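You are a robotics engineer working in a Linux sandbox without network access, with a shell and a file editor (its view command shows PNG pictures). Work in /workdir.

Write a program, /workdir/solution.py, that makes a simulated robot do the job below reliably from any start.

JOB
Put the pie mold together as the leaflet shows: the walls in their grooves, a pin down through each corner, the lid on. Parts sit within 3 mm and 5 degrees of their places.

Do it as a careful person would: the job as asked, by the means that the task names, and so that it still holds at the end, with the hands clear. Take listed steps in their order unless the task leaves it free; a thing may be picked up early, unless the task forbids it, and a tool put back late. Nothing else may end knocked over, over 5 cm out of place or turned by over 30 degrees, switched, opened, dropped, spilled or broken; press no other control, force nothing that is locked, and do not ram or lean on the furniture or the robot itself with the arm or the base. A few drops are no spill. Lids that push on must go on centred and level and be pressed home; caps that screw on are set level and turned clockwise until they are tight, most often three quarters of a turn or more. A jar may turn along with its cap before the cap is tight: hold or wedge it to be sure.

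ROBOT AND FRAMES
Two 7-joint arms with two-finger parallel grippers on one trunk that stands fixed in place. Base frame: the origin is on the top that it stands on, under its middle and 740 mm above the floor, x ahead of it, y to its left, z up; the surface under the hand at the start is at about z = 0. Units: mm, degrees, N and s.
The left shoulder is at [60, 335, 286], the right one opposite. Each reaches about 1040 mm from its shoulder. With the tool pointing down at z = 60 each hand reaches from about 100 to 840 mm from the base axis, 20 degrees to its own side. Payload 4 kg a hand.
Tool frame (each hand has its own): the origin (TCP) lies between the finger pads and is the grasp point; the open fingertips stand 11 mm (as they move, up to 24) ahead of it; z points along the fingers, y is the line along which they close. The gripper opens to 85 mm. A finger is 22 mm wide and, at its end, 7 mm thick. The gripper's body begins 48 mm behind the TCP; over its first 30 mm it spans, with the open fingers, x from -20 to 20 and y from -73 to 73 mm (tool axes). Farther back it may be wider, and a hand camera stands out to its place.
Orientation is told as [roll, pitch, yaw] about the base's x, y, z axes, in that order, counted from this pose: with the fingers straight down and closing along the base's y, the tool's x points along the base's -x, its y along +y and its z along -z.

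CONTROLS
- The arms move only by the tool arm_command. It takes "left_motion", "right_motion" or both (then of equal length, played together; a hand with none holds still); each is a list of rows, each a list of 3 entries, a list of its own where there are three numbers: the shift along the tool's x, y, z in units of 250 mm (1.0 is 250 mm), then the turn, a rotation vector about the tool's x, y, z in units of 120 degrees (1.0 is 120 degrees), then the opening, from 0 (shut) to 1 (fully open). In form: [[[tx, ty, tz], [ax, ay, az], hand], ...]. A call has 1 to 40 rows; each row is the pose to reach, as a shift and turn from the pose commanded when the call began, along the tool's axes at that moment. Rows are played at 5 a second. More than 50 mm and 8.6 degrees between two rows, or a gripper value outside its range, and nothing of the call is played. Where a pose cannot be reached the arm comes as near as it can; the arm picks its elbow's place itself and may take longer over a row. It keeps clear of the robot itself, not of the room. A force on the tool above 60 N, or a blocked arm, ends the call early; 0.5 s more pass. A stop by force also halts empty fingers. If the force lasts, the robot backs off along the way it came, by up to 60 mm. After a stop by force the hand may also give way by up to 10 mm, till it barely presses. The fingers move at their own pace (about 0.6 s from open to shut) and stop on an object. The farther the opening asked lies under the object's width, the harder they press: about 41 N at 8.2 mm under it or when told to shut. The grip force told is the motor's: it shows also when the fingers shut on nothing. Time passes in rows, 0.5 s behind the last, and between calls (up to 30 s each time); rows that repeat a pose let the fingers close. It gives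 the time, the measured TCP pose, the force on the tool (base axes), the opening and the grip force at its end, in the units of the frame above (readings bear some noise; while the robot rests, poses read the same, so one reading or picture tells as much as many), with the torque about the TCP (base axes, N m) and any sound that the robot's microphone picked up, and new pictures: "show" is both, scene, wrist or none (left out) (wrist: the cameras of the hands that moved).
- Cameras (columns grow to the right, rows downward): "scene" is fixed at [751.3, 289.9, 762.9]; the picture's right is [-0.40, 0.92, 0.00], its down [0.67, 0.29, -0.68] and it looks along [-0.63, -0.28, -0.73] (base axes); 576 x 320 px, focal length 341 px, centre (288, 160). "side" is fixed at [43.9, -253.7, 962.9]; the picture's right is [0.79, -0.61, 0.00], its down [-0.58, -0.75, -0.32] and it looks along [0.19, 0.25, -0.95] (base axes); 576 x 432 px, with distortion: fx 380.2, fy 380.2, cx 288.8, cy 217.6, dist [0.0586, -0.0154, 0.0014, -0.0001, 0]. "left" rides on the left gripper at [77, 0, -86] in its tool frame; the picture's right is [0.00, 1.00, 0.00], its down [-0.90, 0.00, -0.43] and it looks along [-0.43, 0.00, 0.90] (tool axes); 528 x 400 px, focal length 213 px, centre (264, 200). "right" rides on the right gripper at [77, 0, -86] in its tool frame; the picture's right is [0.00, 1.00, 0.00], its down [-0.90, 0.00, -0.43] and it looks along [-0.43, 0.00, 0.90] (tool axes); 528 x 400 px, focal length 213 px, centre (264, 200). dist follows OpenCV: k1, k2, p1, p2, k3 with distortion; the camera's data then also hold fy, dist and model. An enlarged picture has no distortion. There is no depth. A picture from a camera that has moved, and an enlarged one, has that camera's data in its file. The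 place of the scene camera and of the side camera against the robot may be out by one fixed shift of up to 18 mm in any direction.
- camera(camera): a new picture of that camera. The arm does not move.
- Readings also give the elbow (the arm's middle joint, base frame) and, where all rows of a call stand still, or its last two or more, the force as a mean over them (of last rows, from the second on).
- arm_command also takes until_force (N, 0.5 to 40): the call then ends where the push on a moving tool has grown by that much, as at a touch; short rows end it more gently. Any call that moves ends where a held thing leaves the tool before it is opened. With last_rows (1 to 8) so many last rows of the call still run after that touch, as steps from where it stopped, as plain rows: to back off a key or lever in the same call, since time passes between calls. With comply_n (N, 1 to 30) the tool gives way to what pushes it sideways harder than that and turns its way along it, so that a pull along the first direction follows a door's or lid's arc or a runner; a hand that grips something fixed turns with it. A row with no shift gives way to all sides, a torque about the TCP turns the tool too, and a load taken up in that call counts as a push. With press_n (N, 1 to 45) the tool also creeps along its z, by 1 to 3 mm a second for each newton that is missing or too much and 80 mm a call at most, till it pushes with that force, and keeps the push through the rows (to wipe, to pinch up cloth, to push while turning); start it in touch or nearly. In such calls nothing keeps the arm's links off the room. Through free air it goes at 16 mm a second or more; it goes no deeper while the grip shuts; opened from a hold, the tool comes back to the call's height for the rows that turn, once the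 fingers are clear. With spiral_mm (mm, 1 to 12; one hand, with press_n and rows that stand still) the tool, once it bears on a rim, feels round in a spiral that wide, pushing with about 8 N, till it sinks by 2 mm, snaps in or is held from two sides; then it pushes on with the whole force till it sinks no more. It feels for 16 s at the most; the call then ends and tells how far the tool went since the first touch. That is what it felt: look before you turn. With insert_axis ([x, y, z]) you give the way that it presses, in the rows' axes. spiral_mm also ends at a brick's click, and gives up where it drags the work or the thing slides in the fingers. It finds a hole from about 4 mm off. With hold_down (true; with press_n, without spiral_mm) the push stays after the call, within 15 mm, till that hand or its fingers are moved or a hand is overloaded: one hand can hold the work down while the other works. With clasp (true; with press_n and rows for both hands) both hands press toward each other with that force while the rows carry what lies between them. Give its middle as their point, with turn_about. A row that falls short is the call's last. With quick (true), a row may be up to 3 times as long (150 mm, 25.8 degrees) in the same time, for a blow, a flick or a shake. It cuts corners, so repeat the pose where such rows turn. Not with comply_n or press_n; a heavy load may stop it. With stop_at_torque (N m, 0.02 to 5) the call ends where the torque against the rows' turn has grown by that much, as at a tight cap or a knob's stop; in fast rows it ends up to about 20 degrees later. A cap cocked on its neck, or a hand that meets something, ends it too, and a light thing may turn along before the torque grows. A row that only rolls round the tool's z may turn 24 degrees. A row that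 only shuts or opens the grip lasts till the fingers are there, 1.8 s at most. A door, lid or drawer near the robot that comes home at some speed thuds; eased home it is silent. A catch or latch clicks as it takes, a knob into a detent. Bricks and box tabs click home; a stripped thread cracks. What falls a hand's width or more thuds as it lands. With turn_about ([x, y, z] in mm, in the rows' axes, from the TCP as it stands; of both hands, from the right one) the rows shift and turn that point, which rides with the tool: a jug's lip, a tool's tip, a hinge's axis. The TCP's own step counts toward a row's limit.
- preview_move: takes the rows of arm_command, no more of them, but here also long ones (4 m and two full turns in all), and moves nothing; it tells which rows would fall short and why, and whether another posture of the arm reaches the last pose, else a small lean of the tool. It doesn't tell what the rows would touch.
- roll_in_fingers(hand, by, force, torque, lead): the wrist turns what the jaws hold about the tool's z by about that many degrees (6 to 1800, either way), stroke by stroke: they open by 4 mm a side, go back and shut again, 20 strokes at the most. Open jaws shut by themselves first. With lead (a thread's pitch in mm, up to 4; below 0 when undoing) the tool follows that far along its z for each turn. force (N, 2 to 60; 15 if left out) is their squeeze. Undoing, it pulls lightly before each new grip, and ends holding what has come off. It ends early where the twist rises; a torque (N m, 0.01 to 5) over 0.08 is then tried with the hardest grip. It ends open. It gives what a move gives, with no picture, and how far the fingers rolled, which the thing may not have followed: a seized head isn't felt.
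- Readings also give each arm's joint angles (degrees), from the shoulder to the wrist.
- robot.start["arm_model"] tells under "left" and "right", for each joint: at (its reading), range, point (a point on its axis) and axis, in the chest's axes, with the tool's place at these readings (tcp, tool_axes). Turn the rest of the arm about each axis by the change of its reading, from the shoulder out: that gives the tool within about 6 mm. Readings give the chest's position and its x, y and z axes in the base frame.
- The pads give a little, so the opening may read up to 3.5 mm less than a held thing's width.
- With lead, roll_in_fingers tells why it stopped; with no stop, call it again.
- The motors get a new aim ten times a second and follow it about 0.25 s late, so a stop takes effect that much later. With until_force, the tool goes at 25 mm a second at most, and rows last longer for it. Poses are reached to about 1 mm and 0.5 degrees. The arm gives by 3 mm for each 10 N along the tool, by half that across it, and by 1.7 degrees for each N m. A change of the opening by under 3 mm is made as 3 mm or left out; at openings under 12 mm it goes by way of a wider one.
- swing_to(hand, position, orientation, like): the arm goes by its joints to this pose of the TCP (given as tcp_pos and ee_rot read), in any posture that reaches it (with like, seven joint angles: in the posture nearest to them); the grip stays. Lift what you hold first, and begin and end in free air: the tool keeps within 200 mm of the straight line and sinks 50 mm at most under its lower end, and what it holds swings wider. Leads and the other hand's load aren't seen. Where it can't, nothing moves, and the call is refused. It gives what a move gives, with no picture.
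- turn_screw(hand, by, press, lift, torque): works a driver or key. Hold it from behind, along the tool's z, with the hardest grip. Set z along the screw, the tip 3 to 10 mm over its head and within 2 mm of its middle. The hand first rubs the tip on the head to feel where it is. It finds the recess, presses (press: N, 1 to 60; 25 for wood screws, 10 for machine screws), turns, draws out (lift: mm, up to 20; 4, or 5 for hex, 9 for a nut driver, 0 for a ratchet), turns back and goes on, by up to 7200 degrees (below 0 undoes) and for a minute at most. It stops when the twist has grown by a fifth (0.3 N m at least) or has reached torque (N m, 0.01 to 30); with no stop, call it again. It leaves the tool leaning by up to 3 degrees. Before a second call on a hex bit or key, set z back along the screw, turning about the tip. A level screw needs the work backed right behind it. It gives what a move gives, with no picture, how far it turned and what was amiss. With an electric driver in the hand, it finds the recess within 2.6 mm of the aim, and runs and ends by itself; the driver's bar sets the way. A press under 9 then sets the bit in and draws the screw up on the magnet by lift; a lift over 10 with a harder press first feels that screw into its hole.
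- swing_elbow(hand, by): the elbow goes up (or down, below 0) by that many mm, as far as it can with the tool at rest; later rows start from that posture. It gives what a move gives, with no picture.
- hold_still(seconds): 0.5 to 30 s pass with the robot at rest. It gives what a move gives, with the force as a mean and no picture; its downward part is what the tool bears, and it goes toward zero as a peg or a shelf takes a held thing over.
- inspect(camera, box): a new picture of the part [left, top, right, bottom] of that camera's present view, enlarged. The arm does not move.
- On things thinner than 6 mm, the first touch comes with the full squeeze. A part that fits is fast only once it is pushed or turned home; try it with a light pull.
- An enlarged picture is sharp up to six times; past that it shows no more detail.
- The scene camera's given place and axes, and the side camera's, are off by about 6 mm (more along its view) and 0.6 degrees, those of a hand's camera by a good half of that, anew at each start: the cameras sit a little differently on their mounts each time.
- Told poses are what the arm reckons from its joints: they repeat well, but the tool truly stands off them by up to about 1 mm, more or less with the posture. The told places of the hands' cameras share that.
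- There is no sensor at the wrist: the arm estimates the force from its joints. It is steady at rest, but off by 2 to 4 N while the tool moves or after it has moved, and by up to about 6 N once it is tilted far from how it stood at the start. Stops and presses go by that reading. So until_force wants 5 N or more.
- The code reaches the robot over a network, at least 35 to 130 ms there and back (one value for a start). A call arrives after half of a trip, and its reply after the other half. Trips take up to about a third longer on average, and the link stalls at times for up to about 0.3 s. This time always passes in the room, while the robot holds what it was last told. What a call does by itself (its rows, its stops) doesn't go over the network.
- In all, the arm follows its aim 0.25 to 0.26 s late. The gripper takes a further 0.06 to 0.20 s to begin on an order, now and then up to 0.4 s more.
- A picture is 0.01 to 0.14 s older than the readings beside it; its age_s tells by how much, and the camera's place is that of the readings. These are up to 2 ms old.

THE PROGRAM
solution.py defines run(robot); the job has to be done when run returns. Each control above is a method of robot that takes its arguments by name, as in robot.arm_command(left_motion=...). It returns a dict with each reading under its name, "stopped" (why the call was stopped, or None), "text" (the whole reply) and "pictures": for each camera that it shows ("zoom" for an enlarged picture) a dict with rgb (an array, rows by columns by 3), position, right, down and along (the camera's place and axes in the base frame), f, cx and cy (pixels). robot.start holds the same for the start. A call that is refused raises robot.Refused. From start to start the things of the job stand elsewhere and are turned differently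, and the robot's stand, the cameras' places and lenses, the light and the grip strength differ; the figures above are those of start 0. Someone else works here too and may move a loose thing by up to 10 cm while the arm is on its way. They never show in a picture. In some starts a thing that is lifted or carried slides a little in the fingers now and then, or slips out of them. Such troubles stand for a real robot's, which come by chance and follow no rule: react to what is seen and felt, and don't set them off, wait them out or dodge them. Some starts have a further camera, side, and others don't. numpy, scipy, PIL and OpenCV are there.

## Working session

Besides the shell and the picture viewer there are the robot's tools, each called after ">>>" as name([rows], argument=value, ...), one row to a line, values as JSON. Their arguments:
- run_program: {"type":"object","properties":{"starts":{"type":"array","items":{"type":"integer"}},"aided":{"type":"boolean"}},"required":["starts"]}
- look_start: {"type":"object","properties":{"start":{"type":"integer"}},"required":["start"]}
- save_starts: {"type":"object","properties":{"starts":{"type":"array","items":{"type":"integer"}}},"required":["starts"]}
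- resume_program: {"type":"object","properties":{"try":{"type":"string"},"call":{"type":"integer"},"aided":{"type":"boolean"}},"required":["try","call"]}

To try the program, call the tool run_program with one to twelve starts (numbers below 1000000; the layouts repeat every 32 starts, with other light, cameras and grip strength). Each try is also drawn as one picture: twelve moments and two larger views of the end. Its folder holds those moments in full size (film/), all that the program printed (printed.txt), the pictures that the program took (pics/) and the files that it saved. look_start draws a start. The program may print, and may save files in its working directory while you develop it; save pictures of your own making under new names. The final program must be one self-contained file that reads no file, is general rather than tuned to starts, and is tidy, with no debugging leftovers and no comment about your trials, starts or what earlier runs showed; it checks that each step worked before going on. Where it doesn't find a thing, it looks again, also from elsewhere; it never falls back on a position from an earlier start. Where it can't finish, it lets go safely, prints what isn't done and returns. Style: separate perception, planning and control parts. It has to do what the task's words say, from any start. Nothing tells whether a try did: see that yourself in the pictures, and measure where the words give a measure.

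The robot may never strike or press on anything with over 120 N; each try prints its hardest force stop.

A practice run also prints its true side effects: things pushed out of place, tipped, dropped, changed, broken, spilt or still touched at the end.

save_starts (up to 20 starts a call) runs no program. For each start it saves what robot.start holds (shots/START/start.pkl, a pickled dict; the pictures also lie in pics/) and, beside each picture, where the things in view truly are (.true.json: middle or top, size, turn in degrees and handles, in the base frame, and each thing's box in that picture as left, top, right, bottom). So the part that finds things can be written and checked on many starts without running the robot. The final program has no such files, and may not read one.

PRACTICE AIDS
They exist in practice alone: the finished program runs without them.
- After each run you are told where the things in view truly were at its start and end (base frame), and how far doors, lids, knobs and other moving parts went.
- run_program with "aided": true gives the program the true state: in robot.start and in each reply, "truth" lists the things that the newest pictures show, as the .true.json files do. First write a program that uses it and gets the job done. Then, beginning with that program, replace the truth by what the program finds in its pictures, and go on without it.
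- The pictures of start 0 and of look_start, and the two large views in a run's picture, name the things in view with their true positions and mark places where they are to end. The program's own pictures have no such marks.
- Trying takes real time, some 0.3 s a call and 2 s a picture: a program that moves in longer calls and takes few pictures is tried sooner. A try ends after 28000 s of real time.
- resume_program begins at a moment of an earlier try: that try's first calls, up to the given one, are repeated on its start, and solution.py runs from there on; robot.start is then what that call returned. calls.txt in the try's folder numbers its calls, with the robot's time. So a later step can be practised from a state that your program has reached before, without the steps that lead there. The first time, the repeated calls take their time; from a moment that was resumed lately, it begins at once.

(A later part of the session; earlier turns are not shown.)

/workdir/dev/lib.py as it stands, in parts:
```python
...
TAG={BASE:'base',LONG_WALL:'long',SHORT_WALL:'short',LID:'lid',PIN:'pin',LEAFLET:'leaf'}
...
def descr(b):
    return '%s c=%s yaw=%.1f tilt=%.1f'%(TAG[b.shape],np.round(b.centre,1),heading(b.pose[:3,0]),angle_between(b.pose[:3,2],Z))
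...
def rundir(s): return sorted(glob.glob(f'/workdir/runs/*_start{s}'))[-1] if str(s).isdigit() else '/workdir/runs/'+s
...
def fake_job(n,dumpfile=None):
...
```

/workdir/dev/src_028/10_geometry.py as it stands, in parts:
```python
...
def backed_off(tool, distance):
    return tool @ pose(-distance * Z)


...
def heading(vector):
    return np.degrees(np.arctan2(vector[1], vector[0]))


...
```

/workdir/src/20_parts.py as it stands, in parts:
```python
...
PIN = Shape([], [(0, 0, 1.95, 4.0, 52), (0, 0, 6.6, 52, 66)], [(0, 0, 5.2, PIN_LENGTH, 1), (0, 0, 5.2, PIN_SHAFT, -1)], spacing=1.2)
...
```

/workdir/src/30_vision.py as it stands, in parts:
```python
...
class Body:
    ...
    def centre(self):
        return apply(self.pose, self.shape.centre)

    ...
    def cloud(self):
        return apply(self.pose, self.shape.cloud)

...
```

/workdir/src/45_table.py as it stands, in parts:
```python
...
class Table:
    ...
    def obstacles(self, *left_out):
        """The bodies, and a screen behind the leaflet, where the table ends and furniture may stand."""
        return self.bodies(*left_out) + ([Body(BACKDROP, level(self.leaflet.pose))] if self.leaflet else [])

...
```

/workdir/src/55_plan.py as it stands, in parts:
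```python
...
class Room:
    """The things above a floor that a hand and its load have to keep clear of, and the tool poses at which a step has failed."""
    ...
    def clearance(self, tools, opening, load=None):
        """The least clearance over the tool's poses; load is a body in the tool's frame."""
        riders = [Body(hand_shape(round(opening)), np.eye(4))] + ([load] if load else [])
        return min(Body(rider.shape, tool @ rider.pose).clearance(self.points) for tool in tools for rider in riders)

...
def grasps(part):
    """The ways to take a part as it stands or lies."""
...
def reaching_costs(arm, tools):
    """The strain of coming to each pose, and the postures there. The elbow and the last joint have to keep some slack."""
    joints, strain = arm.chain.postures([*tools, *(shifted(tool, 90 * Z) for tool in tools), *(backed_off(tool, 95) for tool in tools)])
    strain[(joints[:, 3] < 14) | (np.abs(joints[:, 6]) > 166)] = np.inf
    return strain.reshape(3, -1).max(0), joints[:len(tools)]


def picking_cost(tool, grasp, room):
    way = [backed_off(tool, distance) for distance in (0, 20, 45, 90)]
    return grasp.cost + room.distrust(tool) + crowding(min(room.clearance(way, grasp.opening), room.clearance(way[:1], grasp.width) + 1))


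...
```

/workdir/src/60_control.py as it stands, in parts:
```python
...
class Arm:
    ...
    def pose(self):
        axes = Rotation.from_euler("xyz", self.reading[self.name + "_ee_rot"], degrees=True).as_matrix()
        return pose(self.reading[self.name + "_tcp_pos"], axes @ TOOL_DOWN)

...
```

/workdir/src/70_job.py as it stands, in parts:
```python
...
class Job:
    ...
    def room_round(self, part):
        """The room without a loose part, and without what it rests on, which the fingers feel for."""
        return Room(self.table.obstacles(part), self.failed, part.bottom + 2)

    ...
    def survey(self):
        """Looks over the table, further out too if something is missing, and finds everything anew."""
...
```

```bash
cd /workdir; cat src/90_dev.py dev/x_drag.py dev/x_drop.py dev/lib.py dev/L; for s in 130 133 135 140; do echo == $s; W=200 dev/L $s | head -70; done
```

```text
import pickle, time
np.set_printoptions(suppress=True,precision=2,linewidth=200)
TAG={BASE:'base',LONG_WALL:'long',SHORT_WALL:'short',LID:'lid',PIN:'pin',LEAFLET:'leaf'}
TRUE={BASE:'pie mold base',LONG_WALL:'long mold wall',SHORT_WALL:'short mold wall',LID:'pie mold lid',PIN:'corner pin',LEAFLET:'leaflet'}
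DEV=dict(n=0,truth=[],calls=0,file=None,t0=time.process_time())
def dev_start(robot):
    for side in ('left','right'):
        if side not in robot.start['pictures']: robot.start['pictures'][side]=robot.camera(camera=side)['pictures'][side]
    DEV.update(n=0,truth=robot.start.get('truth') or [],calls=0,file=open('log.txt','w'))
    for name in ('arm_command','hold_still','swing_to','inspect','preview_move','swing_elbow','camera'):
        def wrap(f):
            def g(**k):
                r=f(**k);DEV['calls']+=1
                for t in r.get('truth') or []:
                    same=[o for o in DEV['truth'] if o['name']==t['name']]
                    DEV['truth']=[o for o in DEV['truth'] if not(o['name']==t['name'] and np.linalg.norm(np.array(o['centre'])-t['centre'])<25)]+[t]
                return r
            return g
        try: setattr(robot,name,wrap(getattr(robot,name)))
        except Exception as e: print('wrap',e)
def log(*a):
    if DEV['file']: print('%4d %3.0f'%(DEV['calls'],time.process_time()-DEV['t0']),*a,file=DEV['file'],flush=True)
def descr(b):
    s='%s %.2f %s yaw=%.1f lean=%.1f'%(TAG[b.shape],b.match,np.round(b.centre,1),heading(b.pose[:3,0]),b.lean)
    ts=[t for t in DEV['truth'] if t['name']==TRUE[b.shape]]
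    if ts and b.shape is not LEAFLET:
        t=min(ts,key=lambda t:np.linalg.norm(b.centre-t['centre']))
        dy=(heading(b.pose[:3,0])-t['yaw'])%360-180
        if b.shape in (BASE,LID): dy=(dy+90)%180-90
        s+=' <%s %.0f t%d>'%(np.round(b.centre-t['centre'],1),0 if b.shape is PIN else dy,t['tilt'])
    return s
def pack(views):
    shots=list(dict.fromkeys(v.shot for v in views))
    return dict(shots=[dict(told=s.pose,hand=[(b.pose,0,round(-2*b.shape.high[5][1])) for b in s.hand[:1]]) for s in shots],
      views=[dict(png=cv2.imencode('.png',v.rgb)[1],f=v.focal,cx=v.middle[0]+.5,cy=v.middle[1]+.5,shot=shots.index(v.shot)) for v in views])
SHAPES={v:k for k,v in globals().items() if isinstance(v,Shape)}
def packb(bodies): return [(SHAPES.get(b.shape),b.pose,b.match) for b in bodies if b.shape in SHAPES]
def dump(name,views,job):
    DEV['n']+=1
    pickle.dump(dict(pack(views),extra=dict(truth=DEV['truth'],bodies=packb(job.table.bodies()))),open('%03d_%s.pkl'%(DEV['n'],name),'wb'))
    log('mounts',*[a.camera[:3,3] for a in job.arms])
def snap(name,views,bodies,others):
    DEV['n']+=1
    pickle.dump(dict(pack(views),extra=dict(truth=DEV['truth'],bodies=packb(bodies),others=packb([o for o in others if o not in bodies]))),open('%03d_%s.pkl'%(DEV['n'],name),'wb'))
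    log('   snap',DEV['n'],name)

import io, base64, zlib
RESUME=None
class _P(pickle.Pickler):
    def persistent_id(self,o):
        if isinstance(o,Shape): return ('S',SHAPES[o])
        if isinstance(o,Place): return ('P',PLACES.index(o))
        if isinstance(o,type) and o.__name__ in ('Body','Grasp'): return ('S',o.__name__)
class _U(pickle.Unpickler):
    def persistent_load(self,p): return globals()[p[1]] if p[0]=='S' else PLACES[p[1]]
def _flat(o):
    if isinstance(o,(Body,Grasp)): return ('OBJ',type(o).__name__,_flat(o.__dict__))
    if isinstance(o,dict): return {k:_flat(v) for k,v in o.items()}
    if isinstance(o,list): return [_flat(v) for v in o]
    return o
def _unflat(o):
    if isinstance(o,tuple) and len(o)==3 and isinstance(o[0],str) and o[0]=='OBJ':
        x=object.__new__(globals()[o[1]]);x.__dict__.update(_unflat(o[2]));return x
    if isinstance(o,dict): return {k:_unflat(v) for k,v in o.items()}
    if isinstance(o,list): return [_unflat(v) for v in o]
    return o
def keep(job):
    st=dict(table=job.table.__dict__,arms=[{k:v for k,v in a.__dict__.items() if k not in ('robot','chain')} for a in job.arms],calls=DEV['calls'],truth=DEV['truth'])
    for a in st['arms']: a['reading']={k:v for k,v in a['reading'].items() if k not in ('pictures','truth')}
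    f=io.BytesIO();_P(f).dump(_flat(st))
    open('state_%04d.z'%DEV['calls'],'wb').write(zlib.compress(f.getvalue()))
def load_state(raw): return _unflat(_U(io.BytesIO(zlib.decompress(raw))).load())
def dev_restore(job):
    if not RESUME: return False
    st=load_state(base64.b64decode(RESUME))
    job.table.__dict__.update(st['table'])
    for a,s in zip(job.arms,st['arms']): a.__dict__.update(s)
    DEV['calls']=st['calls']+2;DEV['truth']=st['truth']
    job.work();job.finish()
    return True
def _work(self):
    self.survey();t=self.table
    for part in [p for p in t.loose if p.shape in WALLS and p.lean>45][:1]:
        for k in range(2):
            if not self.examine(self.arm_at_work,part): print('not seen');break
            before=part.centre
            try: self.loosen(part)
            except Setback as e: print(e);break
            print('drag',TAG[part.shape],round(part.lean),before.round(),'->',part.centre.round())
        print(bool(self.examine(self.arm_at_work,part)),descr(part))
    t.wanted=lambda:[p for p in t.loose if p.shape is PIN]
    arm=self.fetch();self.stow_pin=lambda arm:False;self.set_down(arm);del self.stow_pin
    self.survey()
    t.wanted=lambda:[p for p in t.loose if p.shape is PIN and p.lean>45]
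    print([descr(p) for p in t.wanted()])
    real=pin_grasps
    globals()['pin_grasps']=lambda pin:[g for g in real(pin) if g.flat]
    arm=self.fetch();globals()['pin_grasps']=real
    self.set_down(arm);print([descr(p) for p in t.wanted()])
    arm=self.fetch();print('flat',arm.grasp.flat);self.set_down(arm)
Job.work=_work
DROP_P={LONG_WALL:0.35,SHORT_WALL:0.35,PIN:0.45,LID:0.6}
DROP=dict(rng=None,n=0,left=None,salt=1,most=5,far=0.5)
_grip=Job.grip
def _grip2(self,arm,part,grasp):
    _grip(self,arm,part,grasp)
    if DROP['rng'] is None: DROP['rng']=np.random.default_rng([DROP['salt'],int(abs(self.robot.start['pictures']['left']['rgb'].astype(int).sum()))])
    r=DROP['rng'];DROP['left']=None
    if DROP['n']<DROP['most'] and r.random()<DROP_P[part.shape]:
        DROP['left']=r.uniform(25,150) if r.random()>DROP['far'] else r.uniform(150,400)
Job.grip=_grip2
_follow=Arm.follow
def _follow2(self,path,touching=False,**options):
    if self.load and DROP['left'] is not None and not touching and path:
        pts=np.array([p[:3,3] for p in [self.aim,*path]]);cum=np.cumsum(np.linalg.norm(np.diff(pts,axis=0),axis=1))
        k=int(np.searchsorted(cum,DROP['left']))
        if k<len(path) and k<36 and gap(self.aim,path[min(k+2,len(path)-1)])[1]<170:
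            rows=self.rows((path+[path[-1]]*3)[:k+3])
            for row in rows[k:]: row[2]=min(1.0,(self.grasp.width+12)/85)
            self.reading=self.robot.arm_command(**{self.name+'_motion':rows},show='none')
            self.aim=self.pose;DROP['left']=None;DROP['n']+=1
            log('DROP',TAG[self.load.shape],self.name,self.pose[:3,3])
            print('DROP',TAG[self.load.shape],self.pose[:3,3].round())
            _follow(self,[self.aim]*4,True)
            return 'the held thing left the tool'
        DROP['left']-=cum[-1]
    return _follow(self,path,touching,**options)
Arm.follow=_follow2
import os
os.environ['OMP_NUM_THREADS']='1';os.environ['OPENBLAS_NUM_THREADS']='1'
import pickle,glob,sys,re,time,json
for f in sorted(glob.glob('/workdir/src/[0-8]*.py')): exec(compile(open(f).read(),f,'exec'))
np.set_printoptions(suppress=True,precision=2,linewidth=170)
def load_views(f,cal=False):
    d=pickle.load(open(f,'rb'))
    shots=[Shot(s['told'],[Body(hand_shape(round(2*abs(h[1])) if len(h)==2 else h[2]),h[0]) for h in s['hand']]) for s in d['shots']]
    views=[View(dict(rgb=cv2.imdecode(v['png'],1),f=v['f'],cx=v['cx'],cy=v['cy']),shots[v['shot']]) for v in d['views']]
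    if cal:
        for m in set(s['mount'] for s in d['shots']):
            own=[sh for sh,s in zip(shots,d['shots']) if s['mount']==m];Es=[]
            for sh in own[:3]:
                v=min((v for v in views if v.shot is sh),key=lambda v:v.focal);h=sh.hand;sh.hand=[]
                Es.append(twist_between(np.eye(4),camera_error([v],h[0].pose)));sh.hand=h
            for sh in own: sh.pose=sh.pose@twisted(np.eye(4),np.median(Es,0))
    return views,d['extra']
def draw(v,bodies,sc=1):
    im=cv2.resize(v.rgb[:,:,::-1],None,fx=sc,fy=sc,interpolation=cv2.INTER_CUBIC)
    im=(255*(im/255.)**0.7).astype(np.uint8)
    for b in bodies:
        _,px,n,_,w=v.outline(b,bodies)
        for q,ww in zip((px+.5)*sc-.5,w): cv2.circle(im,tuple(np.round(q*8).astype(int)),6,(0,255,0) if ww>.7 else (255,0,255),-1,cv2.LINE_AA,3)
    return im
def mont(ims,cols,sc=1,name='m'):
    H=max(i.shape[0] for i in ims);W=max(i.shape[1] for i in ims)
    ims=[np.pad(i if i.ndim==3 else np.dstack([i]*3),((0,H-i.shape[0]),(0,W-i.shape[1]),(0,0))) for i in ims]
    while len(ims)%cols: ims.append(np.zeros_like(ims[0]))
    m=np.vstack([np.hstack(ims[i:i+cols]) for i in range(0,len(ims),cols)])
    if sc!=1:m=cv2.resize(m,None,fx=sc,fy=sc,interpolation=cv2.INTER_AREA if sc<1 else cv2.INTER_CUBIC)
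    cv2.imwrite(f'/workdir/dev/{name}.png',m)
KINDS={'pie mold base':BASE,'long mold wall':LONG_WALL,'short mold wall':SHORT_WALL,'pie mold lid':LID,'corner pin':PIN,'leaflet':LEAFLET}
TAG={BASE:'base',LONG_WALL:'long',SHORT_WALL:'short',LID:'lid',PIN:'pin',LEAFLET:'leaf'}
SURVEYS=(2,3,5,7,9,12,17,18,19,25,28,31)
FIXED=[Body(ARM_FOOT,pose((60,330,0))),Body(ARM_FOOT,pose((60,-330,0))),Body(TRUNK,pose())]
def true_centre(t):
    c=np.array(t['centre'],float)
    if t['name']=='leaflet': c=c+turn(Z,t['yaw'])@[0,-19,0]
    return c
def nearest_truth(T,b):
    ts=[t for t in T if KINDS.get(t['name']) is b.shape]
    if not ts: return None,999
    t=min(ts,key=lambda t:np.linalg.norm(true_centre(t)-b.centre))
    return t,np.linalg.norm(true_centre(t)-b.centre)
def descr(b):
    return '%s c=%s yaw=%.1f tilt=%.1f'%(TAG[b.shape],np.round(b.centre,1),heading(b.pose[:3,0]),angle_between(b.pose[:3,2],Z))
def log(*a): print(*a)
def snap(*a): pass
def load_snap(f):
    views,ex=load_views(f)
    mk=lambda L:[Body(globals()[n],p) for n,p,m in L]
    return views,mk(ex.get('bodies',[])),mk(ex.get('others',[])),ex['truth']
def draw(v,bodies,others=(),sc=1):
    im=cv2.resize(v.rgb[:,:,::-1],None,fx=sc,fy=sc,interpolation=cv2.INTER_CUBIC)
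    im=(255*(im/255.)**0.7).astype(np.uint8)
    for b in bodies:
        _,px,n,_,w=v.outline(b,[*bodies,*others])
        for q,ww in zip((px+.5)*sc-.5,w): cv2.circle(im,tuple(np.round(q*8).astype(int)),6,(0,255,0) if ww>.7 else (255,0,255),-1,cv2.LINE_AA,3)
    return im
def rundir(s): return sorted(glob.glob(f'/workdir/runs/*_start{s}'))[-1] if str(s).isdigit() else '/workdir/runs/'+s
class FakeRobot:
    Refused=KeyError
    def __init__(s,n): s.start=pickle.load(open(f'/workdir/shots/{n}/start.pkl','rb'))
def fake_job(n,dumpfile=None):
    job=Job(FakeRobot(n))
    if dumpfile:
        ex=pickle.load(open(dumpfile,'rb'))['extra'];t=job.table
        for nm,p,m in ex['bodies']:
            b=Body(globals()[nm],p);b.match=m
            if nm=='LEAFLET': t.leaflet=b
            elif nm=='BASE': t.base=b
            elif nm=='SOCKET': t.sockets.append(b)
            elif b.shape in NAMES:
                pl=[q for q in PLACES if q.shape is b.shape and gap(t.nearest_goal(q,b),b.pose)[0]<6]
                if pl: t.placed[pl[0]]=b
                else: t.loose.append(b)
    return job
def state_job(run,call):
    import types
    g=globals();sv={k:g[k] for k in ('log','snap','descr','TAG')}
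    exec(open('/workdir/src/90_dev.py').read(),g);g.update(sv)
    d=rundir(run);job=Job(FakeRobot(int(d.split('start')[-1])%32))
    st=load_state(open(d+'/state_%04d.z'%call,'rb').read())
    job.table.__dict__.update(st['table'])
    for a,s in zip(job.arms,st['arms']): a.__dict__.update(s)
    return job,st['truth']
def dump(*a): pass
def keep(*a): pass
#!/bin/bash
# L start [from] [to]  : compact log
d=$(ls -d /workdir/runs/*_start$1 | tail -1)
grep -vE "travel|snap|load held|stopped" $d/log.txt | awk -v a=${2:-0} -v b=${3:-99999} '$1>=a && $1<=b' | sed -E 's/ +/ /g; s/\[ /[/g; s/ \]/]/g; s/^ ?([0-9]+) [0-9]+/\1/' | cut -c1-${W:-170}
== 130
60 search mold [(np.float64(0.5400547522333476), array([268.29, 92.55, 3.66]))]
60 find ['lid 0.65 [356.1 -155.6 23.9] yaw=90.1 lean=1.5 <[-0.9 -0.6 -0.1] 0 t0>']
60 find ['pin 0.83 [225.5 240.1 42.1] yaw=-0.0 lean=2.4 <[-0.5 -0.9 0.1] 0 t2>', 'pin 0.80 [211.3 -79.4 42.1] yaw=0.2 lean=1.9 <[0.3 -0.4 0.1] 0 t2>', 'pin 0.78 [276. -79.5 42.] yaw=-0.1 lean=1.4 <[0.
60 find ['long 0.50 [325.7 439.3 38.2] yaw=-61.1 lean=5.4 <[0.7 -0.7 0.2] -0 t5>', 'long 0.46 [294.9 303.7 40.7] yaw=180.0 lean=1.0 <[-0.1 -0.3 -0.3] -0 t0>']
60 find ['short 0.58 [80.1 -183.6 34.4] yaw=163.8 lean=0.8 <[0.1 -0.6 1.4] -0 t0>', 'short 0.52 [251.6 -291.9 6.6] yaw=-166.3 lean=79.6 <[-0.4 -0.9 -0.4] -0 t80>']
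60 mounts [76.27 3.82 -83.4] [75.53 3.62 -80.34]
68 refresh short 0.67 [252.2 -291.7 6.6] yaw=-166.1 lean=79.7 <[0.2 -0.7 -0.4] -0 t80>
68 drag short 0.67 [252.2 -291.7 6.6] yaw=-166.1 lean=79.7 <[0.2 -0.7 -0.4] -0 t80> left [-43. -25. 0.] [252. -291. 35.] [0. 0. -1.]
73 feel False [-0.2 0.2 -0.8] [2.5 -0.2 -0.1]
75 feel True [0.2 0.1 14.5] [-0.1 -0.5 2.5]
76 wipe [211.9 -317.3 37.1] [3.3 1.9 8.2] clock: 129.4
88 refresh short 0.67 [212.1 -318.2 6.5] yaw=-168.2 lean=79.3 <[0.1 -0.2 -0.5] -0 t80>
88 drag short 0.67 [212.1 -318.2 6.5] yaw=-168.2 lean=79.3 <[0.1 -0.2 -0.5] -0 t80> left [22. 12. 0.] [212. -317. 35.] [0. 0. -1.]
93 feel False [-0.3 0.5 -0.] [0.6 -0.2 0.4]
95 feel True [0. -0.2 14.7] [0.6 -0.3 3.2]
96 wipe [232.5 -308. 36.8] [-2.1 -1.5 10.4] clock: 181.1
108 refresh short 0.68 [231.2 -310.9 6.4] yaw=-167.8 lean=79.3 <[0.2 0.1 -0.6] 0 t80>
108 fit pin 0.78 [276. -79.5 42.] yaw=-0.1 lean=1.4 <[0. -0.5 0.] 0 t2> left 15.7
116 refresh pin 0.75 [275.8 -79.1 42.] yaw=-0.5 lean=1.9 <[-0.2 -0.1 -0.] 0 t2>
120 hover pin 0.82 [275.8 -79. 41.9] yaw=-0.5 lean=2.1 <[-0.2 -0. -0.1] 0 t2>
120 final pin 0.90 [275.8 -79.1 42.] yaw=-0.7 lean=2.2 <[-0.2 -0.1 -0.] 0 t2>
126 feel False [-0.3 0. -0.6] [0.7 -0.2 0.6]
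128 grip left 13.6 [0.5 -0.1 0.8]
130 load pin 0.67 [275.9 -78.9 41.9] yaw=-0.7 lean=2.2 <[-0.1 0.1 -0.1] 0 t2> [0.4 0. -0.4 0.1 -0.1 -0.]
131 set down at [370. 110. -4.] -135.0
136 load pin 0.77 [370.2 109.5 138.1] yaw=-135.1 lean=0.1 <[0.2 0.5 0.1] 0 t0> [0.4 0. -0.3 0. -0.1 0.]
138 feel False [-0.4 0.4 -0.3] [-0.2 -0.7 -0.2]
140 feel True [0.1 0.1 8.7] [0.3 -2.9 1.5]
197 search mold [(np.float64(0.5443819693881519), array([267.2 , 92.87, 3.79]))]
197 find ['lid 0.66 [356.1 -155.6 23.7] yaw=90.0 lean=1.6 <[-0.9 -0.6 -0.3] -0 t0>']
197 find ['pin 0.80 [210. -78.8 42.] yaw=-0.2 lean=1.8 <[-1. 0.2 0.] 0 t2>', 'pin 0.80 [291.6 240.3 42.1] yaw=-0.0 lean=2.4 <[0.6 -0.7 0.1] 0 t2>', 'pin 0.79 [225.5 240. 42.1] yaw=-0.2 lean=1.5 <[-0.5
197 find ['long 0.48 [325.1 438.9 37.3] yaw=-61.0 lean=5.0 <[0.1 -1.1 -0.7] -0 t5>', 'long 0.45 [294.5 303.4 41.5] yaw=-179.9 lean=0.9 <[-0.5 -0.6 0.5] 0 t0>']
197 find ['short 0.59 [79.6 -183.5 33.9] yaw=163.6 lean=0.7 <[-0.4 -0.5 0.9] -0 t0>', 'short 0.52 [230. -311.3 6.5] yaw=-168.2 lean=79.3 <[-1. -0.3 -0.5] -0 t80>']
197 mounts [76.27 3.82 -83.4] [75.53 3.62 -80.34]
197 fit pin 0.75 [431.7 23.8 6.5] yaw=82.3 lean=88.7 <[-0.3 -1.2 -0.5] 0 t90> left 200.0
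205 refresh pin 0.88 [432.1 24.4 5.5] yaw=73.3 lean=88.9 <[0.1 -0.6 -1.5] 0 t90>
205 drag pin 0.88 [432.1 24.4 5.5] yaw=73.3 lean=88.9 <[0.1 -0.6 -1.5] 0 t90> right [-50. 0. 0.] [425. 49. 36.] [0.26 0. -0.97]
212 feel False [0.4 -0.1 0.6] [-2.8 2.8 3.]
214 feel True [-2.4 0.3 11.1] [-2.5 2.2 2.]
215 wipe [379.1 49.6 25.5] [3.4 0.7 8.4] clock: 384.6
== 133
60 search mold [(np.float64(0.657175967167335), array([204.67, 119.59, 3.72]))]
60 find ['lid 0.72 [306.1 -105.1 25.3] yaw=90.0 lean=0.9 <[-0.9 -0.1 1.3] -0 t0>']
60 find ['pin 0.82 [240.6 291. 42.] yaw=-0.1 lean=1.1 <[-0.4 0. -0.] 0 t2>', 'pin 0.77 [176.7 290.3 42.] yaw=-0.2 lean=0.8 <[0.7 0.3 0.] 0 t2>', 'pin 0.67 [226.1 -29. 42.1] yaw=0.1 lean=0.9 <[0.1 -0. 
60 find ['long 0.52 [292.3 221.6 32.7] yaw=174.4 lean=0.3 <[0.3 -0.4 -0.3] 0 t0>', 'long 0.46 [234.8 509.4 3.] yaw=155.8 lean=79.1 <[-0.2 -1.6 -9.] -0 t96>']
60 find ['short 0.60 [72.3 -161.9 35.6] yaw=23.7 lean=0.7 <[0.3 0.1 2.6] -0 t0>', 'short 0.54 [271.1 -236.8 34.1] yaw=-174.2 lean=0.5 <[-0.9 0.2 1.1] -0 t0>']
60 mounts [82.54 0.98 -86.44] [77.82 -2.95 -81.42]
69 refresh long 0.65 [235.5 510.4 12.2] yaw=155.8 lean=94.8 <[0.5 -0.6 0.2] -0 t96>
69 drag long 0.65 [235.5 510.4 12.2] yaw=155.8 lean=94.8 <[0.5 -0.6 0.2] -0 t96> left [13. -22. 0.] [242. 510. 31.] [-0.26 0. -0.97]
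73 feel False [-0.4 -0.1 -0.1] [-1. -3. 1.5]
75 feel True [4. 0. 14.8] [-1. 0.4 3.1]
76 wipe [255.6 490.5 34.6] [-3.6 3.9 9.9] clock: 114.5
87 refresh long 0.63 [247.2 493. 12.8] yaw=157.4 lean=99.9 <[0.2 -0. 0.8] 0 t100>
87 drag long 0.63 [247.2 493. 12.8] yaw=157.4 lean=99.9 <[0.2 -0. 0.8] 0 t100> left [13. -22. 0.] [253. 492. 32.] [-0.26 0. -0.97]
91 feel False [0.3 -0.7 -0.7] [-1.3 0.1 2.6]
93 feel True [4.1 -0.4 14.8] [-1.7 1.1 3.]
94 wipe [266.2 471.6 36.1] [-2.9 5.8 8.6] clock: 151.7
105 refresh long 0.64 [256.8 477.5 12.9] yaw=160.2 lean=99.9 <[-0.2 -0.5 -0.1] 0 t100>
105 fit pin 0.67 [226.1 -29. 42.1] yaw=0.1 lean=0.9 <[0.1 -0. 0.1] 0 t2> left 15.8
114 refresh pin 0.75 [225.6 -29.1 42.1] yaw=0.0 lean=1.6 <[-0.4 -0.1 0.1] 0 t2>
118 hover pin 0.78 [225.7 -29. 42.] yaw=-0.1 lean=2.2 <[-0.3 0. -0.] 0 t2>
118 final pin 0.88 [225.5 -29.1 42.1] yaw=-0.4 lean=1.9 <[-0.5 -0.1 0.1] 0 t2>
122 feel False [-0.2 0.2 0.2] [-1.2 0.4 2.9]
124 grip left 13.7 [-1.2 0.3 3.1]
126 load pin 0.60 [225.4 -29.3 42.1] yaw=-0.6 lean=1.9 <[-0.6 -0.3 0.1] 0 t2> [0.2 -0. 0.5 -0. -0.3 -0.]
127 set down at [290. 70. -4.] 0.0
131 load pin 0.75 [289.1 70.1 138.1] yaw=0.1 lean=0.3 <[0.1 0.1 0.1] 0 t0> [0.2 -0. 0.6 0. -0.3 -0.]
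133 feel False [0.2 0.1 0.2] [-1.4 -0.5 3.2]
135 feel True [0.2 -0.7 9.] [-1.3 -0.5 0.3]
192 search mold [(np.float64(0.6673462994998749), array([204.57, 119.91, 4.65]))]
192 find ['lid 0.74 [306.1 -105. 24.8] yaw=90.1 lean=1.2 <[-0.9 -0. 0.8] 0 t0>']
192 find ['pin 0.83 [176.9 287.1 42.1] yaw=-0.1 lean=2.7 <[-0.1 0.1 0.1] 0 t4>', 'pin 0.79 [241.6 287.2 42.1] yaw=-0.1 lean=1.6 <[0.6 0.2 0.1] 0 t3>', 'pin 0.76 [302.3 196.6 4.2] yaw=-61.6 lean=82.6 <
192 find ['long 0.51 [292.1 223.8 33.2] yaw=174.1 lean=0.2 <[0.1 -0.2 0.2] 0 t0>', 'long 0.46 [256.3 476.8 3.4] yaw=-19.8 lean=99.5 <[-0.7 -1.2 -9.6] -180 t100>']
192 find ['short 0.58 [72.1 -162.1 34.4] yaw=24.0 lean=0.5 <[0.1 -0.1 1.4] -0 t0>', 'short 0.53 [271. -236.9 33.9] yaw=-174.3 lean=0.7 <[-1. 0.1 0.9] -0 t0>']
192 mounts [82.54 0.98 -86.44] [77.82 -2.95 -81.42]
192 fit pin 0.76 [302.3 196.6 4.2] yaw=-61.6 lean=82.6 <[1.3 0.6 -2.8] 0 t90> left 200.0
200 refresh pin 0.75 [301.8 196. 5.2] yaw=-59.5 lean=86.8 <[0.8 0. -1.8] 0 t90>
200 drag pin 0.75 [301.8 196. 5.2] yaw=-59.5 lean=86.8 <[0.8 0. -1.8] 0 t90> right [-0. -50. 0.] [313. 174. 38.] [0. 0. -1.]
207 feel False [0.5 0. -0.] [0.1 0.4 1.3]
209 feel True [0.3 0.3 11.6] [-1.2 -0.3 1.8]
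210 wipe [313.6 126.4 36.9] [-0.6 2.4 9.2] clock: 348.0
== 135
61 search mold [(np.float64(0.6092438146873861), array([235.02, 79.49, 2.48]))]
61 find ['lid 0.64 [371.3 -183.5 24.] yaw=109.6 lean=1.0 <[0.3 -1.5 -0.] 1 t0>']
61 find ['pin 0.80 [227.1 240. 42.1] yaw=0.1 lean=1.4 <[1.1 0. 0.1] 0 t2>', 'pin 0.79 [290.8 241.3 42.1] yaw=0.2 lean=0.2 <[-0.2 0.3 0.1] 0 t2>', 'pin 0.71 [211.6 -79.7 42.1] yaw=0.1 lean=1.3 <[0.6 -0
61 find ['long 0.51 [256.2 468.9 7.6] yaw=9.5 lean=86.7 <[-1.8 0.9 -2.4] -0 t90>', 'long 0.45 [330.1 183.3 32.2] yaw=-175.5 lean=1.3 <[0.1 -0.7 -0.8] 1 t0>']
61 find ['short 0.54 [180.4 -251.5 34.] yaw=129.3 lean=0.7 <[0.4 -0.5 1.] 0 t0>', 'short 0.38 [270. -281.6 36.7] yaw=-71.5 lean=7.9 <[-0. -0.6 -0.3] -0 t8>']
61 find ['short 0.38 [270. -281.6 36.7] yaw=-71.5 lean=7.9 <[-0. -0.6 -0.3] -0 t8>']
71 refresh long 0.66 [330.6 184.4 33.6] yaw=-175.5 lean=0.0 <[0.6 0.4 0.6] 0 t0>
71 mounts [78.06 -2.4 -84.26] [76.19 2.73 -90.49]
79 refresh long 0.67 [257.8 468.3 9.8] yaw=10.1 lean=90.0 <[-0.2 0.3 -0.2] 0 t90>
79 drag long 0.67 [257.8 468.3 9.8] yaw=10.1 lean=90.0 <[-0.2 0.3 -0.2] 0 t90> left [-13. -22. 0.] [264. 468. 38.] [-0.26 0. -0.97]
83 feel False [0.1 -0.6 0.3] [0.5 0.7 1.]
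85 feel True [4. -0.3 15.3] [0.7 1.6 1.1]
86 wipe [253.8 447.1 38.8] [3. 1.4 6.1] clock: 140.6
97 refresh long 0.47 [255.1 460.8 14.2] yaw=9.3 lean=78.6 <[0.1 -1.2 3.2] -1 t71>
97 drag long 0.47 [255.1 460.8 14.2] yaw=9.3 lean=78.6 <[0.1 -1.2 3.2] -1 t71> left [-13. -22. 0.] [261. 460. 42.] [-0.26 0. -0.97]
101 feel False [0. -0.3 -0.7] [0.4 0.8 -0.2]
103 feel True [2.7 0. 11.1] [0.2 0.5 1.3]
104 wipe [249.6 438.7 36.2] [1.6 2.2 3.4] clock: 179.1
115 refresh long 0.46 [252.6 464.1 13.2] yaw=-169.9 lean=103.3 <[-0.4 2.1 2.2] -180 t71>
115 fit pin 0.69 [276.3 -79.7 42.] yaw=0.1 lean=1.8 <[0.3 -0.7 0.] 0 t2> left 15.7
125 refresh pin 0.75 [275.8 -78.5 42.1] yaw=0.6 lean=1.9 <[-0.2 0.5 0.1] 0 t2>
129 hover pin 0.80 [275.6 -78.8 42.] yaw=0.7 lean=2.4 <[-0.4 0.2 -0.] 0 t2>
129 final pin 0.87 [275.6 -78.7 42.1] yaw=0.2 lean=2.3 <[-0.4 0.3 0.1] 0 t2>
132 feel False [0.2 0.4 0.1] [-0.6 0.2 0.2]
134 grip left 13.7 [-0.8 0.1 0.2]
136 load pin 0.64 [275.7 -78.7 42.1] yaw=0.2 lean=2.4 <[-0.3 0.3 0.1] 0 t2> [0.2 -0.1 0.4 0.1 -0.1 0.]
137 set down at [330. 90. -4.] 45.00000000000001
141 load pin 0.76 [329.9 90.1 137.8] yaw=45.1 lean=0.4 <[-0.1 0.1 -0.2] 0 t1> [0.2 -0. 0.5 0.1 -0.1 -0.]
143 feel False [0.1 0. 0.4] [0.5 0.5 0.1]
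145 feel True [0.2 -0.4 8.7] [0.9 0.9 0.4]
202 search mold [(np.float64(0.5937800794086259), array([234.57, 79.53, 3.62]))]
202 find ['lid 0.63 [370.4 -183.2 24.7] yaw=109.3 lean=1.2 <[-0.6 -1.2 0.7] 0 t0>']
202 find ['pin 0.79 [226.6 240.6 42.2] yaw=-0.1 lean=1.0 <[0.6 0.6 0.2] 0 t2>', 'pin 0.77 [291.1 240.9 42.1] yaw=-0.1 lean=1.6 <[0.1 -0.1 0.1] 0 t2>', 'pin 0.67 [210.9 -79.2 42.] yaw=0.1 lean=1.2 <[-0
202 find ['long 0.54 [252.2 461.1 12.1] yaw=9.9 lean=67.4 <[-0.8 -0.9 1.1] -0 t71>', 'long 0.44 [330. 184.4 34.3] yaw=-175.4 lean=0.5 <[-0. 0.4 1.3] 1 t0>']
202 find ['short 0.44 [178.3 -252.4 34.4] yaw=128.9 lean=5.2 <[-1.7 -1.4 1.4] -0 t0>', 'short 0.32 [268.9 -281.3 35.6] yaw=-70.7 lean=7.7 <[-1.1 -0.3 -1.4] 0 t8>']
202 find ['pin 0.57 [332.8 -15.5 4.5] yaw=89.6 lean=82.6 <[0.8 0.5 -2.5] 0 t90>']
202 find ['short 0.32 [268.9 -281.3 35.6] yaw=-70.7 lean=7.7 <[-1.1 -0.3 -1.4] 0 t8>']
210 refresh long 0.62 [330.2 184.1 33.3] yaw=-175.5 lean=0.1 <[0.2 0.1 0.3] 0 t0>
225 search mold [(np.float64(0.5750922670045977), array([234.77, 79.64, 3.61]))]
225 find ['lid 0.65 [370.1 -183. 24.7] yaw=109.4 lean=0.0 <[-0.9 -1. 0.7] 0 t0>']
225 find ['pin 0.80 [291.3 240.6 42.2] yaw=0.0 lean=2.3 <[0.3 -0.4 0.2] 0 t2>', 'pin 0.79 [226.6 240.6 42.2] yaw=-0.1 lean=1.0 <[0.6 0.6 0.2] 0 t2>', 'pin 0.73 [210.8 -78.9 42.1] yaw=0.0 lean=1.1 <[-0
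225 find ['long 0.55 [252.2 461.1 12.1] yaw=9.9 lean=67.0 <[-0.8 -0.9 1.1] -0 t71>', 'long 0.47 [330.4 184.2 32.9] yaw=-175.4 lean=1.1 <[0.4 0.2 -0.1] 1 t0>']
225 find ['short 0.44 [179.3 -251.8 32.8] yaw=129.0 lean=1.9 <[-0.7 -0.8 -0.2] -0 t0>', 'short 0.08 [296.2 374.6 23.9] yaw=180.0 lean=163.3 <[116.2 625.6 -9.1] 51 t0>']
225 find ['short 0.08 [296.2 374.6 23.9] yaw=180.0 lean=163.3 <[116.2 625.6 -9.1] 51 t0>']
233 refresh long 0.60 [330.5 183.9 32.9] yaw=-175.8 lean=0.2 <[0.5 -0.1 -0.1] 0 t0>
233 mounts [78.06 -2.4 -84.26] [76.19 2.73 -90.49]
233 fit pin 0.61 [332.7 -15.4 4.6] yaw=90.3 lean=82.5 <[0.7 0.6 -2.4] 0 t90> right 18.0
241 refresh pin 0.75 [332.1 -15.9 6.] yaw=137.1 lean=89.6 <[0.1 0.1 -1.] 0 t90>
246 hover pin 0.69 [332.6 -15.2 5.4] yaw=97.7 lean=87.4 <[0.6 0.8 -1.6] 0 t90>
246 final pin 0.72 [332.1 -15.8 6.] yaw=129.9 lean=89.5 <[0.1 0.2 -1.] 0 t90>
249 feel False [0.1 -0.1 -0.1] [-0.8 -0.4 0.6]
251 grip right 13.3 [-0.8 0.4 1.]
253 load pin 0.46 [332.3 -15.4 6.] yaw=129.9 lean=89.5 <[0.3 0.6 -1.] 0 t90> [-0.5 0.1 -0.2 0. -0.1 0.]
254 set down at [326. 94. 7.] 44.58854248895759
260 load pin 0.60 [350. 70.6 114.7] yaw=45.2 lean=90.0 <[-0. -0.4 -0.3] 0 t90> [-0.5 0.3 -0.2 0. -0.1 0.1]
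262 feel False [0.2 -0.6 -0.1] [0.2 -1.5 0.3]
264 feel True [0.3 -0.1 4.5] [-0.9 -0.9 1.]
267 fit pin 0.57 [350.2 69.9 6.1] yaw=45.7 lean=90.0 <[1.2 0.9 -0.9] 0 t90> right 16.3
276 refresh pin 0.88 [348.9 68.4 7.1] yaw=21.8 lean=89.9 <[-0.1 -0.6 0.1] 0 t90>
280 hover pin 0.70 [348.7 70.2 -2.2] yaw=-25.4 lean=88.7 <[-0.3 1.2 -9.2] 0 t90>
== 140
61 search mold [(np.float64(0.6870541399059831), array([246.5 , 95.09, 4.2]))]
61 find ['lid 0.77 [355.2 -154.7 25.3] yaw=90.0 lean=0.7 <[-1.8 0.3 1.3] -0 t0>']
61 find ['pin 0.82 [226. 239.9 42.1] yaw=-0.1 lean=1.5 <[0. -1.1 0.1] 0 t2>', 'pin 0.80 [210.5 -78.9 42.2] yaw=0.2 lean=1.5 <[-0.5 0.1 0.2] 0 t2>', 'pin 0.80 [275.3 -78.5 42.2] yaw=0.2 lean=0.9 <[-0.7
61 find ['long 0.54 [294.5 303.7 41.1] yaw=180.0 lean=0.5 <[-0.5 -0.3 0.1] -0 t0>', 'long 0.44 [340.7 465.6 4.8] yaw=160.3 lean=92.5 <[0.7 -0.4 -3.2] -1 t94>']
61 find ['short 0.66 [128.7 -154.6 34.8] yaw=101.2 lean=1.0 <[-1.3 0.4 1.8] 0 t0>', 'short 0.60 [243.8 -155.7 42.8] yaw=179.9 lean=0.7 <[-1.2 0.3 1.8] -0 t0>']
61 mounts [77.04 -0.26 -91.41] [79.86 -4.42 -91.78]
71 refresh long 0.66 [340. 466.1 7.7] yaw=160.6 lean=93.4 <[0. 0.1 -0.3] -0 t94>
71 drag long 0.66 [340. 466.1 7.7] yaw=160.6 lean=93.4 <[0. 0.1 -0.3] -0 t94> left [25. -43. 0.] [340. 466. 28.] [0. 0. -1.]
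77 feel False [0.1 0.2 0.1] [-0.7 0.7 -0.8]
79 feel True [0.4 0.1 13.6] [-1.8 1.3 0.9]
80 wipe [364.2 425.4 29.2] [-3.7 3.4 11.3] clock: 128.5
92 refresh long 0.67 [357.1 430.8 7.5] yaw=173.7 lean=93.4 <[0.1 -0.2 -0.5] -0 t94>
92 drag long 0.67 [357.1 430.8 7.5] yaw=173.7 lean=93.4 <[0.1 -0.2 -0.5] -0 t94> left [-50. 0. 0.] [357. 431. 27.] [0. 0. -1.]
98 feel False [0.3 0.3 -0.] [-0.7 1.3 -0.3]
100 feel True [0.2 0.3 14.1] [-1.8 2. -0.1]
101 wipe [309.6 431.7 28.7] [4.1 1.4 8.4] clock: 180.0
113 refresh long 0.64 [311.8 432.8 7.6] yaw=175.9 lean=93.7 <[0.8 0.8 -0.4] -0 t94>
113 fit pin 0.80 [275.3 -78.5 42.2] yaw=0.2 lean=0.9 <[-0.7 0.5 0.2] 0 t2> left 15.7
121 refresh pin 0.88 [275.8 -79.1 41.9] yaw=0.1 lean=1.5 <[-0.2 -0.1 -0.1] 0 t2>
125 hover pin 0.78 [275.7 -79.3 42.] yaw=-0.2 lean=2.1 <[-0.3 -0.3 0.] 0 t2>
125 final pin 0.84 [275.7 -79.2 41.9] yaw=-0.1 lean=1.9 <[-0.3 -0.2 -0.1] 0 t2>
131 feel False [-0.4 -0.3 -0.4] [-2.2 1. -0.6]
133 grip left 13.5 [-2.1 1. -0.5]
135 load pin 0.62 [275.9 -79. 41.9] yaw=0.1 lean=1.9 <[-0.1 0. -0.1] 0 t2> [-0.6 0. 0. -0.2 0.2 -0.]
136 set down at [350. 130. -4.] 180.0
141 load pin 0.75 [349.2 130.4 138.1] yaw=179.9 lean=0.2 <[0.2 -0.6 0.1] 0 t0> [-0.6 -0. 0. -0.2 0.2 0.]
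143 feel False [-0.9 0.2 -0.2] [0.2 -0.7 -2.5]
145 feel True [-0.7 -0.6 8.9] [0.1 0. -0.9]
202 search mold [(np.float64(0.6538293573894337), array([246.07, 95.19, 4.05]))]
202 find ['lid 0.76 [355.3 -155.1 24.7] yaw=90.1 lean=0.7 <[-1.7 -0.1 0.7] 0 t0>']
202 find ['pin 0.86 [293.2 48. 12.9] yaw=130.5 lean=100.2 <[-0.8 -1. 1.9] 0 t97>', 'pin 0.83 [209.9 -78.3 42.2] yaw=0.1 lean=0.7 <[-1.1 0.7 0.2] 0 t2>', 'pin 0.81 [287.4 230.7 42.2] yaw=-0.1 lean=3.6 
202 find ['long 0.53 [295.3 293.2 41.1] yaw=176.3 lean=0.2 <[-0.7 -0.8 0.1] 0 t0>', 'long 0.44 [310. 431.5 6.5] yaw=175.9 lean=92.2 <[-1. -0.5 -1.5] -0 t94>']
202 find ['short 0.64 [128.6 -154.9 34.4] yaw=101.0 lean=0.7 <[-1.4 0.1 1.4] 0 t0>', 'short 0.60 [243.7 -156. 42.4] yaw=180.0 lean=0.6 <[-1.3 0. 1.4] -0 t0>']
210 refresh pin 1.00 [293.5 48.5 10.9] yaw=131.0 lean=97.4 <[-0.5 -0.5 -0.1] 0 t97>
210 mounts [77.04 -0.26 -91.41] [79.86 -4.42 -91.78]
210 fit pin 1.00 [293.5 48.5 10.9] yaw=131.0 lean=97.4 <[-0.5 -0.5 -0.1] 0 t97> left 200.0
218 refresh pin 1.00 [293.7 48.8 10.9] yaw=132.0 lean=97.6 <[-0.3 -0.2 -0.1] 0 t97>
218 drag pin 1.00 [293.7 48.8 10.9] yaw=132.0 lean=97.6 <[-0.3 -0.2 -0.1] 0 t97> left [50. 0. 0.] [310. 30. 39.] [0. 0. -1.]
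222 feel False [-0.6 -0.2 -0.8] [-0.1 -0.5 -0.5]
224 feel True [-0.2 -0.5 11.9] [0.1 0.6 -1.2]
225 wipe [356. 29.3 23.9] [-8.9 1.7 13.3] clock: 386.1
```

```bash
cd /workdir; ls runs/029_start130 | head -40; cat > dev/t1.py <<'EOF'
exec(open('/workdir/dev/lib.py').read())
d=rundir(130);f=sorted(glob.glob(d+'/*survey.pkl'))[-1]
job=fake_job(130%32,f);t=job.table
pin=[p for p in t.loose if p.shape is PIN and p.lean>45][0]
print(descr(pin),pin.pose[:3,2])
room=job.room_round(pin)
for g in grasps(pin):
    tool=pin.pose@g.entry
    print(g.flat,g.opening,tool[:3,2].round(2),'pick %.1f'%picking_cost(tool,g,room),[ (reaching_costs(a,[tool])[0].round(1),reaching_costs(a,[tool])[1].round()) for a in job.arms])
EOF
python dev/t1.py
```

```text
001_survey.pkl
002_refresh.pkl
003_refresh.pkl
004_refresh.pkl
005_refresh.pkl
006_hover.pkl
007_survey.pkl
008_refresh.pkl
calls.txt
film
film.png
log.txt
pics
printed.txt
solution.py
pin c=[431.7  23.8   6.5] yaw=82.3 tilt=88.7 [-0.03  1.    0.02]
False 34 [ 0.03 -0.81 -0.59] pick inf [(array([inf]), array([[  62.,   92.,   10.,    9.,   20.,  123., -141.]])), (array([2.9]), array([[-31.,  72., -48., 120., -65.,  10., 162.]]))]
False 22 [ 0.03 -0.81 -0.59] pick inf [(array([inf]), array([[  62.,   92.,   10.,    9.,   20.,  123., -141.]])), (array([2.9]), array([[-31.,  72., -48., 120., -65.,  10., 162.]]))]
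False 34 [ 0.02 -0.69 -0.72] pick inf [(array([inf]), array([[  61.,   80.,    9.,   31.,   15.,  106., -145.]])), (array([1.5]), array([[-23.,  62., -46., 121., -54.,   5., 140.]]))]
False 22 [ 0.02 -0.69 -0.72] pick inf [(array([inf]), array([[  61.,   80.,    9.,   31.,   15.,  106., -145.]])), (array([1.5]), array([[-23.,  62., -46., 121., -54.,   5., 140.]]))]
False 34 [ 0.02 -0.55 -0.83] pick inf [(array([1.9]), array([[  60.,   69.,    7.,   49.,   12.,   90., -147.]])), (array([1.]), array([[-10.,  52., -36., 119., -40.,   8., 115.]]))]
False 22 [ 0.02 -0.55 -0.83] pick inf [(array([1.9]), array([[  60.,   69.,    7.,   49.,   12.,   90., -147.]])), (array([1.]), array([[-10.,  52., -36., 119., -40.,   8., 115.]]))]
False 34 [ 0.01 -0.4  -0.92] pick inf [(array([0.7]), array([[  57.,   61.,    6.,   63.,   10.,   75., -146.]])), (array([0.6]), array([[  6.,  44., -23., 116., -26.,  14.,  91.]]))]
False 22 [ 0.01 -0.4  -0.92] pick inf [(array([0.7]), array([[  57.,   61.,    6.,   63.,   10.,   75., -146.]])), (array([0.6]), array([[  6.,  44., -23., 116., -26.,  14.,  91.]]))]
True 34 [-0.    0.02 -1.  ] pick inf [(array([0.2]), array([[  45.,   48.,   -0.,   89.,   -1.,   42., -132.]])), (array([0.1]), array([[ 38.,  43.,   1., 101.,   1.,  36.,  50.]]))]
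True 22 [-0.    0.02 -1.  ] pick inf [(array([0.2]), array([[  45.,   48.,   -0.,   89.,   -1.,   42., -132.]])), (array([0.1]), array([[ 38.,  43.,   1., 101.,   1.,  36.,  50.]]))]
True 34 [-0.01  0.44 -0.9 ] pick inf [(array([0.5]), array([[ 17.,  48., -23., 107., -24.,  15., -96.]])), (array([0.1]), array([[52., 55.,  7., 80., 12., 66., 34.]]))]
True 22 [-0.01  0.44 -0.9 ] pick inf [(array([0.5]), array([[ 17.,  48., -23., 107., -24.,  15., -96.]])), (array([0.1]), array([[52., 55.,  7., 80., 12., 66., 34.]]))]
```

```bash
cd /workdir; cat > dev/t1.py <<'EOF'
exec(open('/workdir/dev/lib.py').read())
for s in (130,133,140):
    d=rundir(s);f=sorted(glob.glob(d+'/*survey.pkl'))[-1]
    job=fake_job(s%32,f);t=job.table
    pin=[p for p in t.loose if p.shape is PIN and p.lean>45][0]
    print(descr(pin),pin.pose[:3,2], t.leaflet.pose[:3,3].round(), heading(t.leaflet.pose[:3,0]))
    for g in grasps(pin)[2::2]:
        tool=pin.pose@g.entry
        way = [backed_off(tool, distance) for distance in (0, 20, 45, 90)]
        cl=[(round(Room([b],(),pin.bottom+2).clearance(way,g.opening),1),TAG.get(b.shape,'?'),b.centre.round()) for b in t.obstacles(pin) if (b.cloud[:,2]>pin.bottom+2).any()]
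        print(g.flat,g.opening,sorted(cl,key=lambda c:c[0])[:2])
EOF
python dev/t1.py
```

```text
pin c=[431.7  23.8   6.5] yaw=82.3 tilt=88.7 [-0.03  1.    0.02] [440. -25.   8.] -91.95816961073167
False 34 [(np.float64(-10.5), 'leaf', array([517., -28., 134.])), (np.float64(7.9), '?', array([567., -30.,  95.]))]
False 34 [(np.float64(-10.4), 'leaf', array([517., -28., 134.])), (np.float64(6.6), '?', array([567., -30.,  95.]))]
False 34 [(np.float64(-7.8), 'leaf', array([517., -28., 134.])), (np.float64(6.5), '?', array([567., -30.,  95.]))]
True 34 [(np.float64(-8.3), 'leaf', array([517., -28., 134.])), (np.float64(3.9), '?', array([567., -30.,  95.]))]
True 34 [(np.float64(-10.8), 'leaf', array([517., -28., 134.])), (np.float64(1.2), '?', array([567., -30.,  95.]))]
pin c=[302.3 196.6   4.2] yaw=-61.6 tilt=82.6 [ 0.43 -0.89  0.13] [399. 129.   7.] -90.0428749592758
False 34 [(np.float64(22.6), 'long', array([292., 224.,  33.])), (np.float64(23.8), 'base', array([205., 120.,   5.]))]
False 34 [(np.float64(19.8), 'long', array([292., 224.,  33.])), (np.float64(22.5), 'base', array([205., 120.,   5.]))]
False 34 [(np.float64(15.3), 'long', array([292., 224.,  33.])), (np.float64(21.2), 'base', array([205., 120.,   5.]))]
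True 34 [(np.float64(-1.9), 'long', array([292., 224.,  33.])), (np.float64(18.5), 'base', array([205., 120.,   5.]))]
True 34 [(np.float64(-12.1), 'pin', array([242., 287.,  42.])), (np.float64(-8.7), 'long', array([292., 224.,  33.]))]
pin c=[293.5  48.5  10.9] yaw=131.0 tilt=97.4 [ 0.64 -0.76 -0.13] [431.  78.   8.] -88.91231213860662
False 34 [(np.float64(-2.1), 'base', array([246.,  95.,   4.])), (np.float64(11.4), 'lid', array([ 355., -155.,   25.]))]
False 34 [(np.float64(-2.1), 'base', array([246.,  95.,   4.])), (np.float64(23.6), '?', array([275., -79.,  21.]))]
False 34 [(np.float64(-2.1), 'base', array([246.,  95.,   4.])), (np.float64(29.7), '?', array([275., -79.,  21.]))]
True 34 [(np.float64(-2.4), 'base', array([246.,  95.,   4.])), (30.0, '?', array([  60., -330.,  170.]))]
True 34 [(np.float64(-2.4), 'base', array([246.,  95.,   4.])), (30.0, '?', array([  60., -330.,  170.]))]
```

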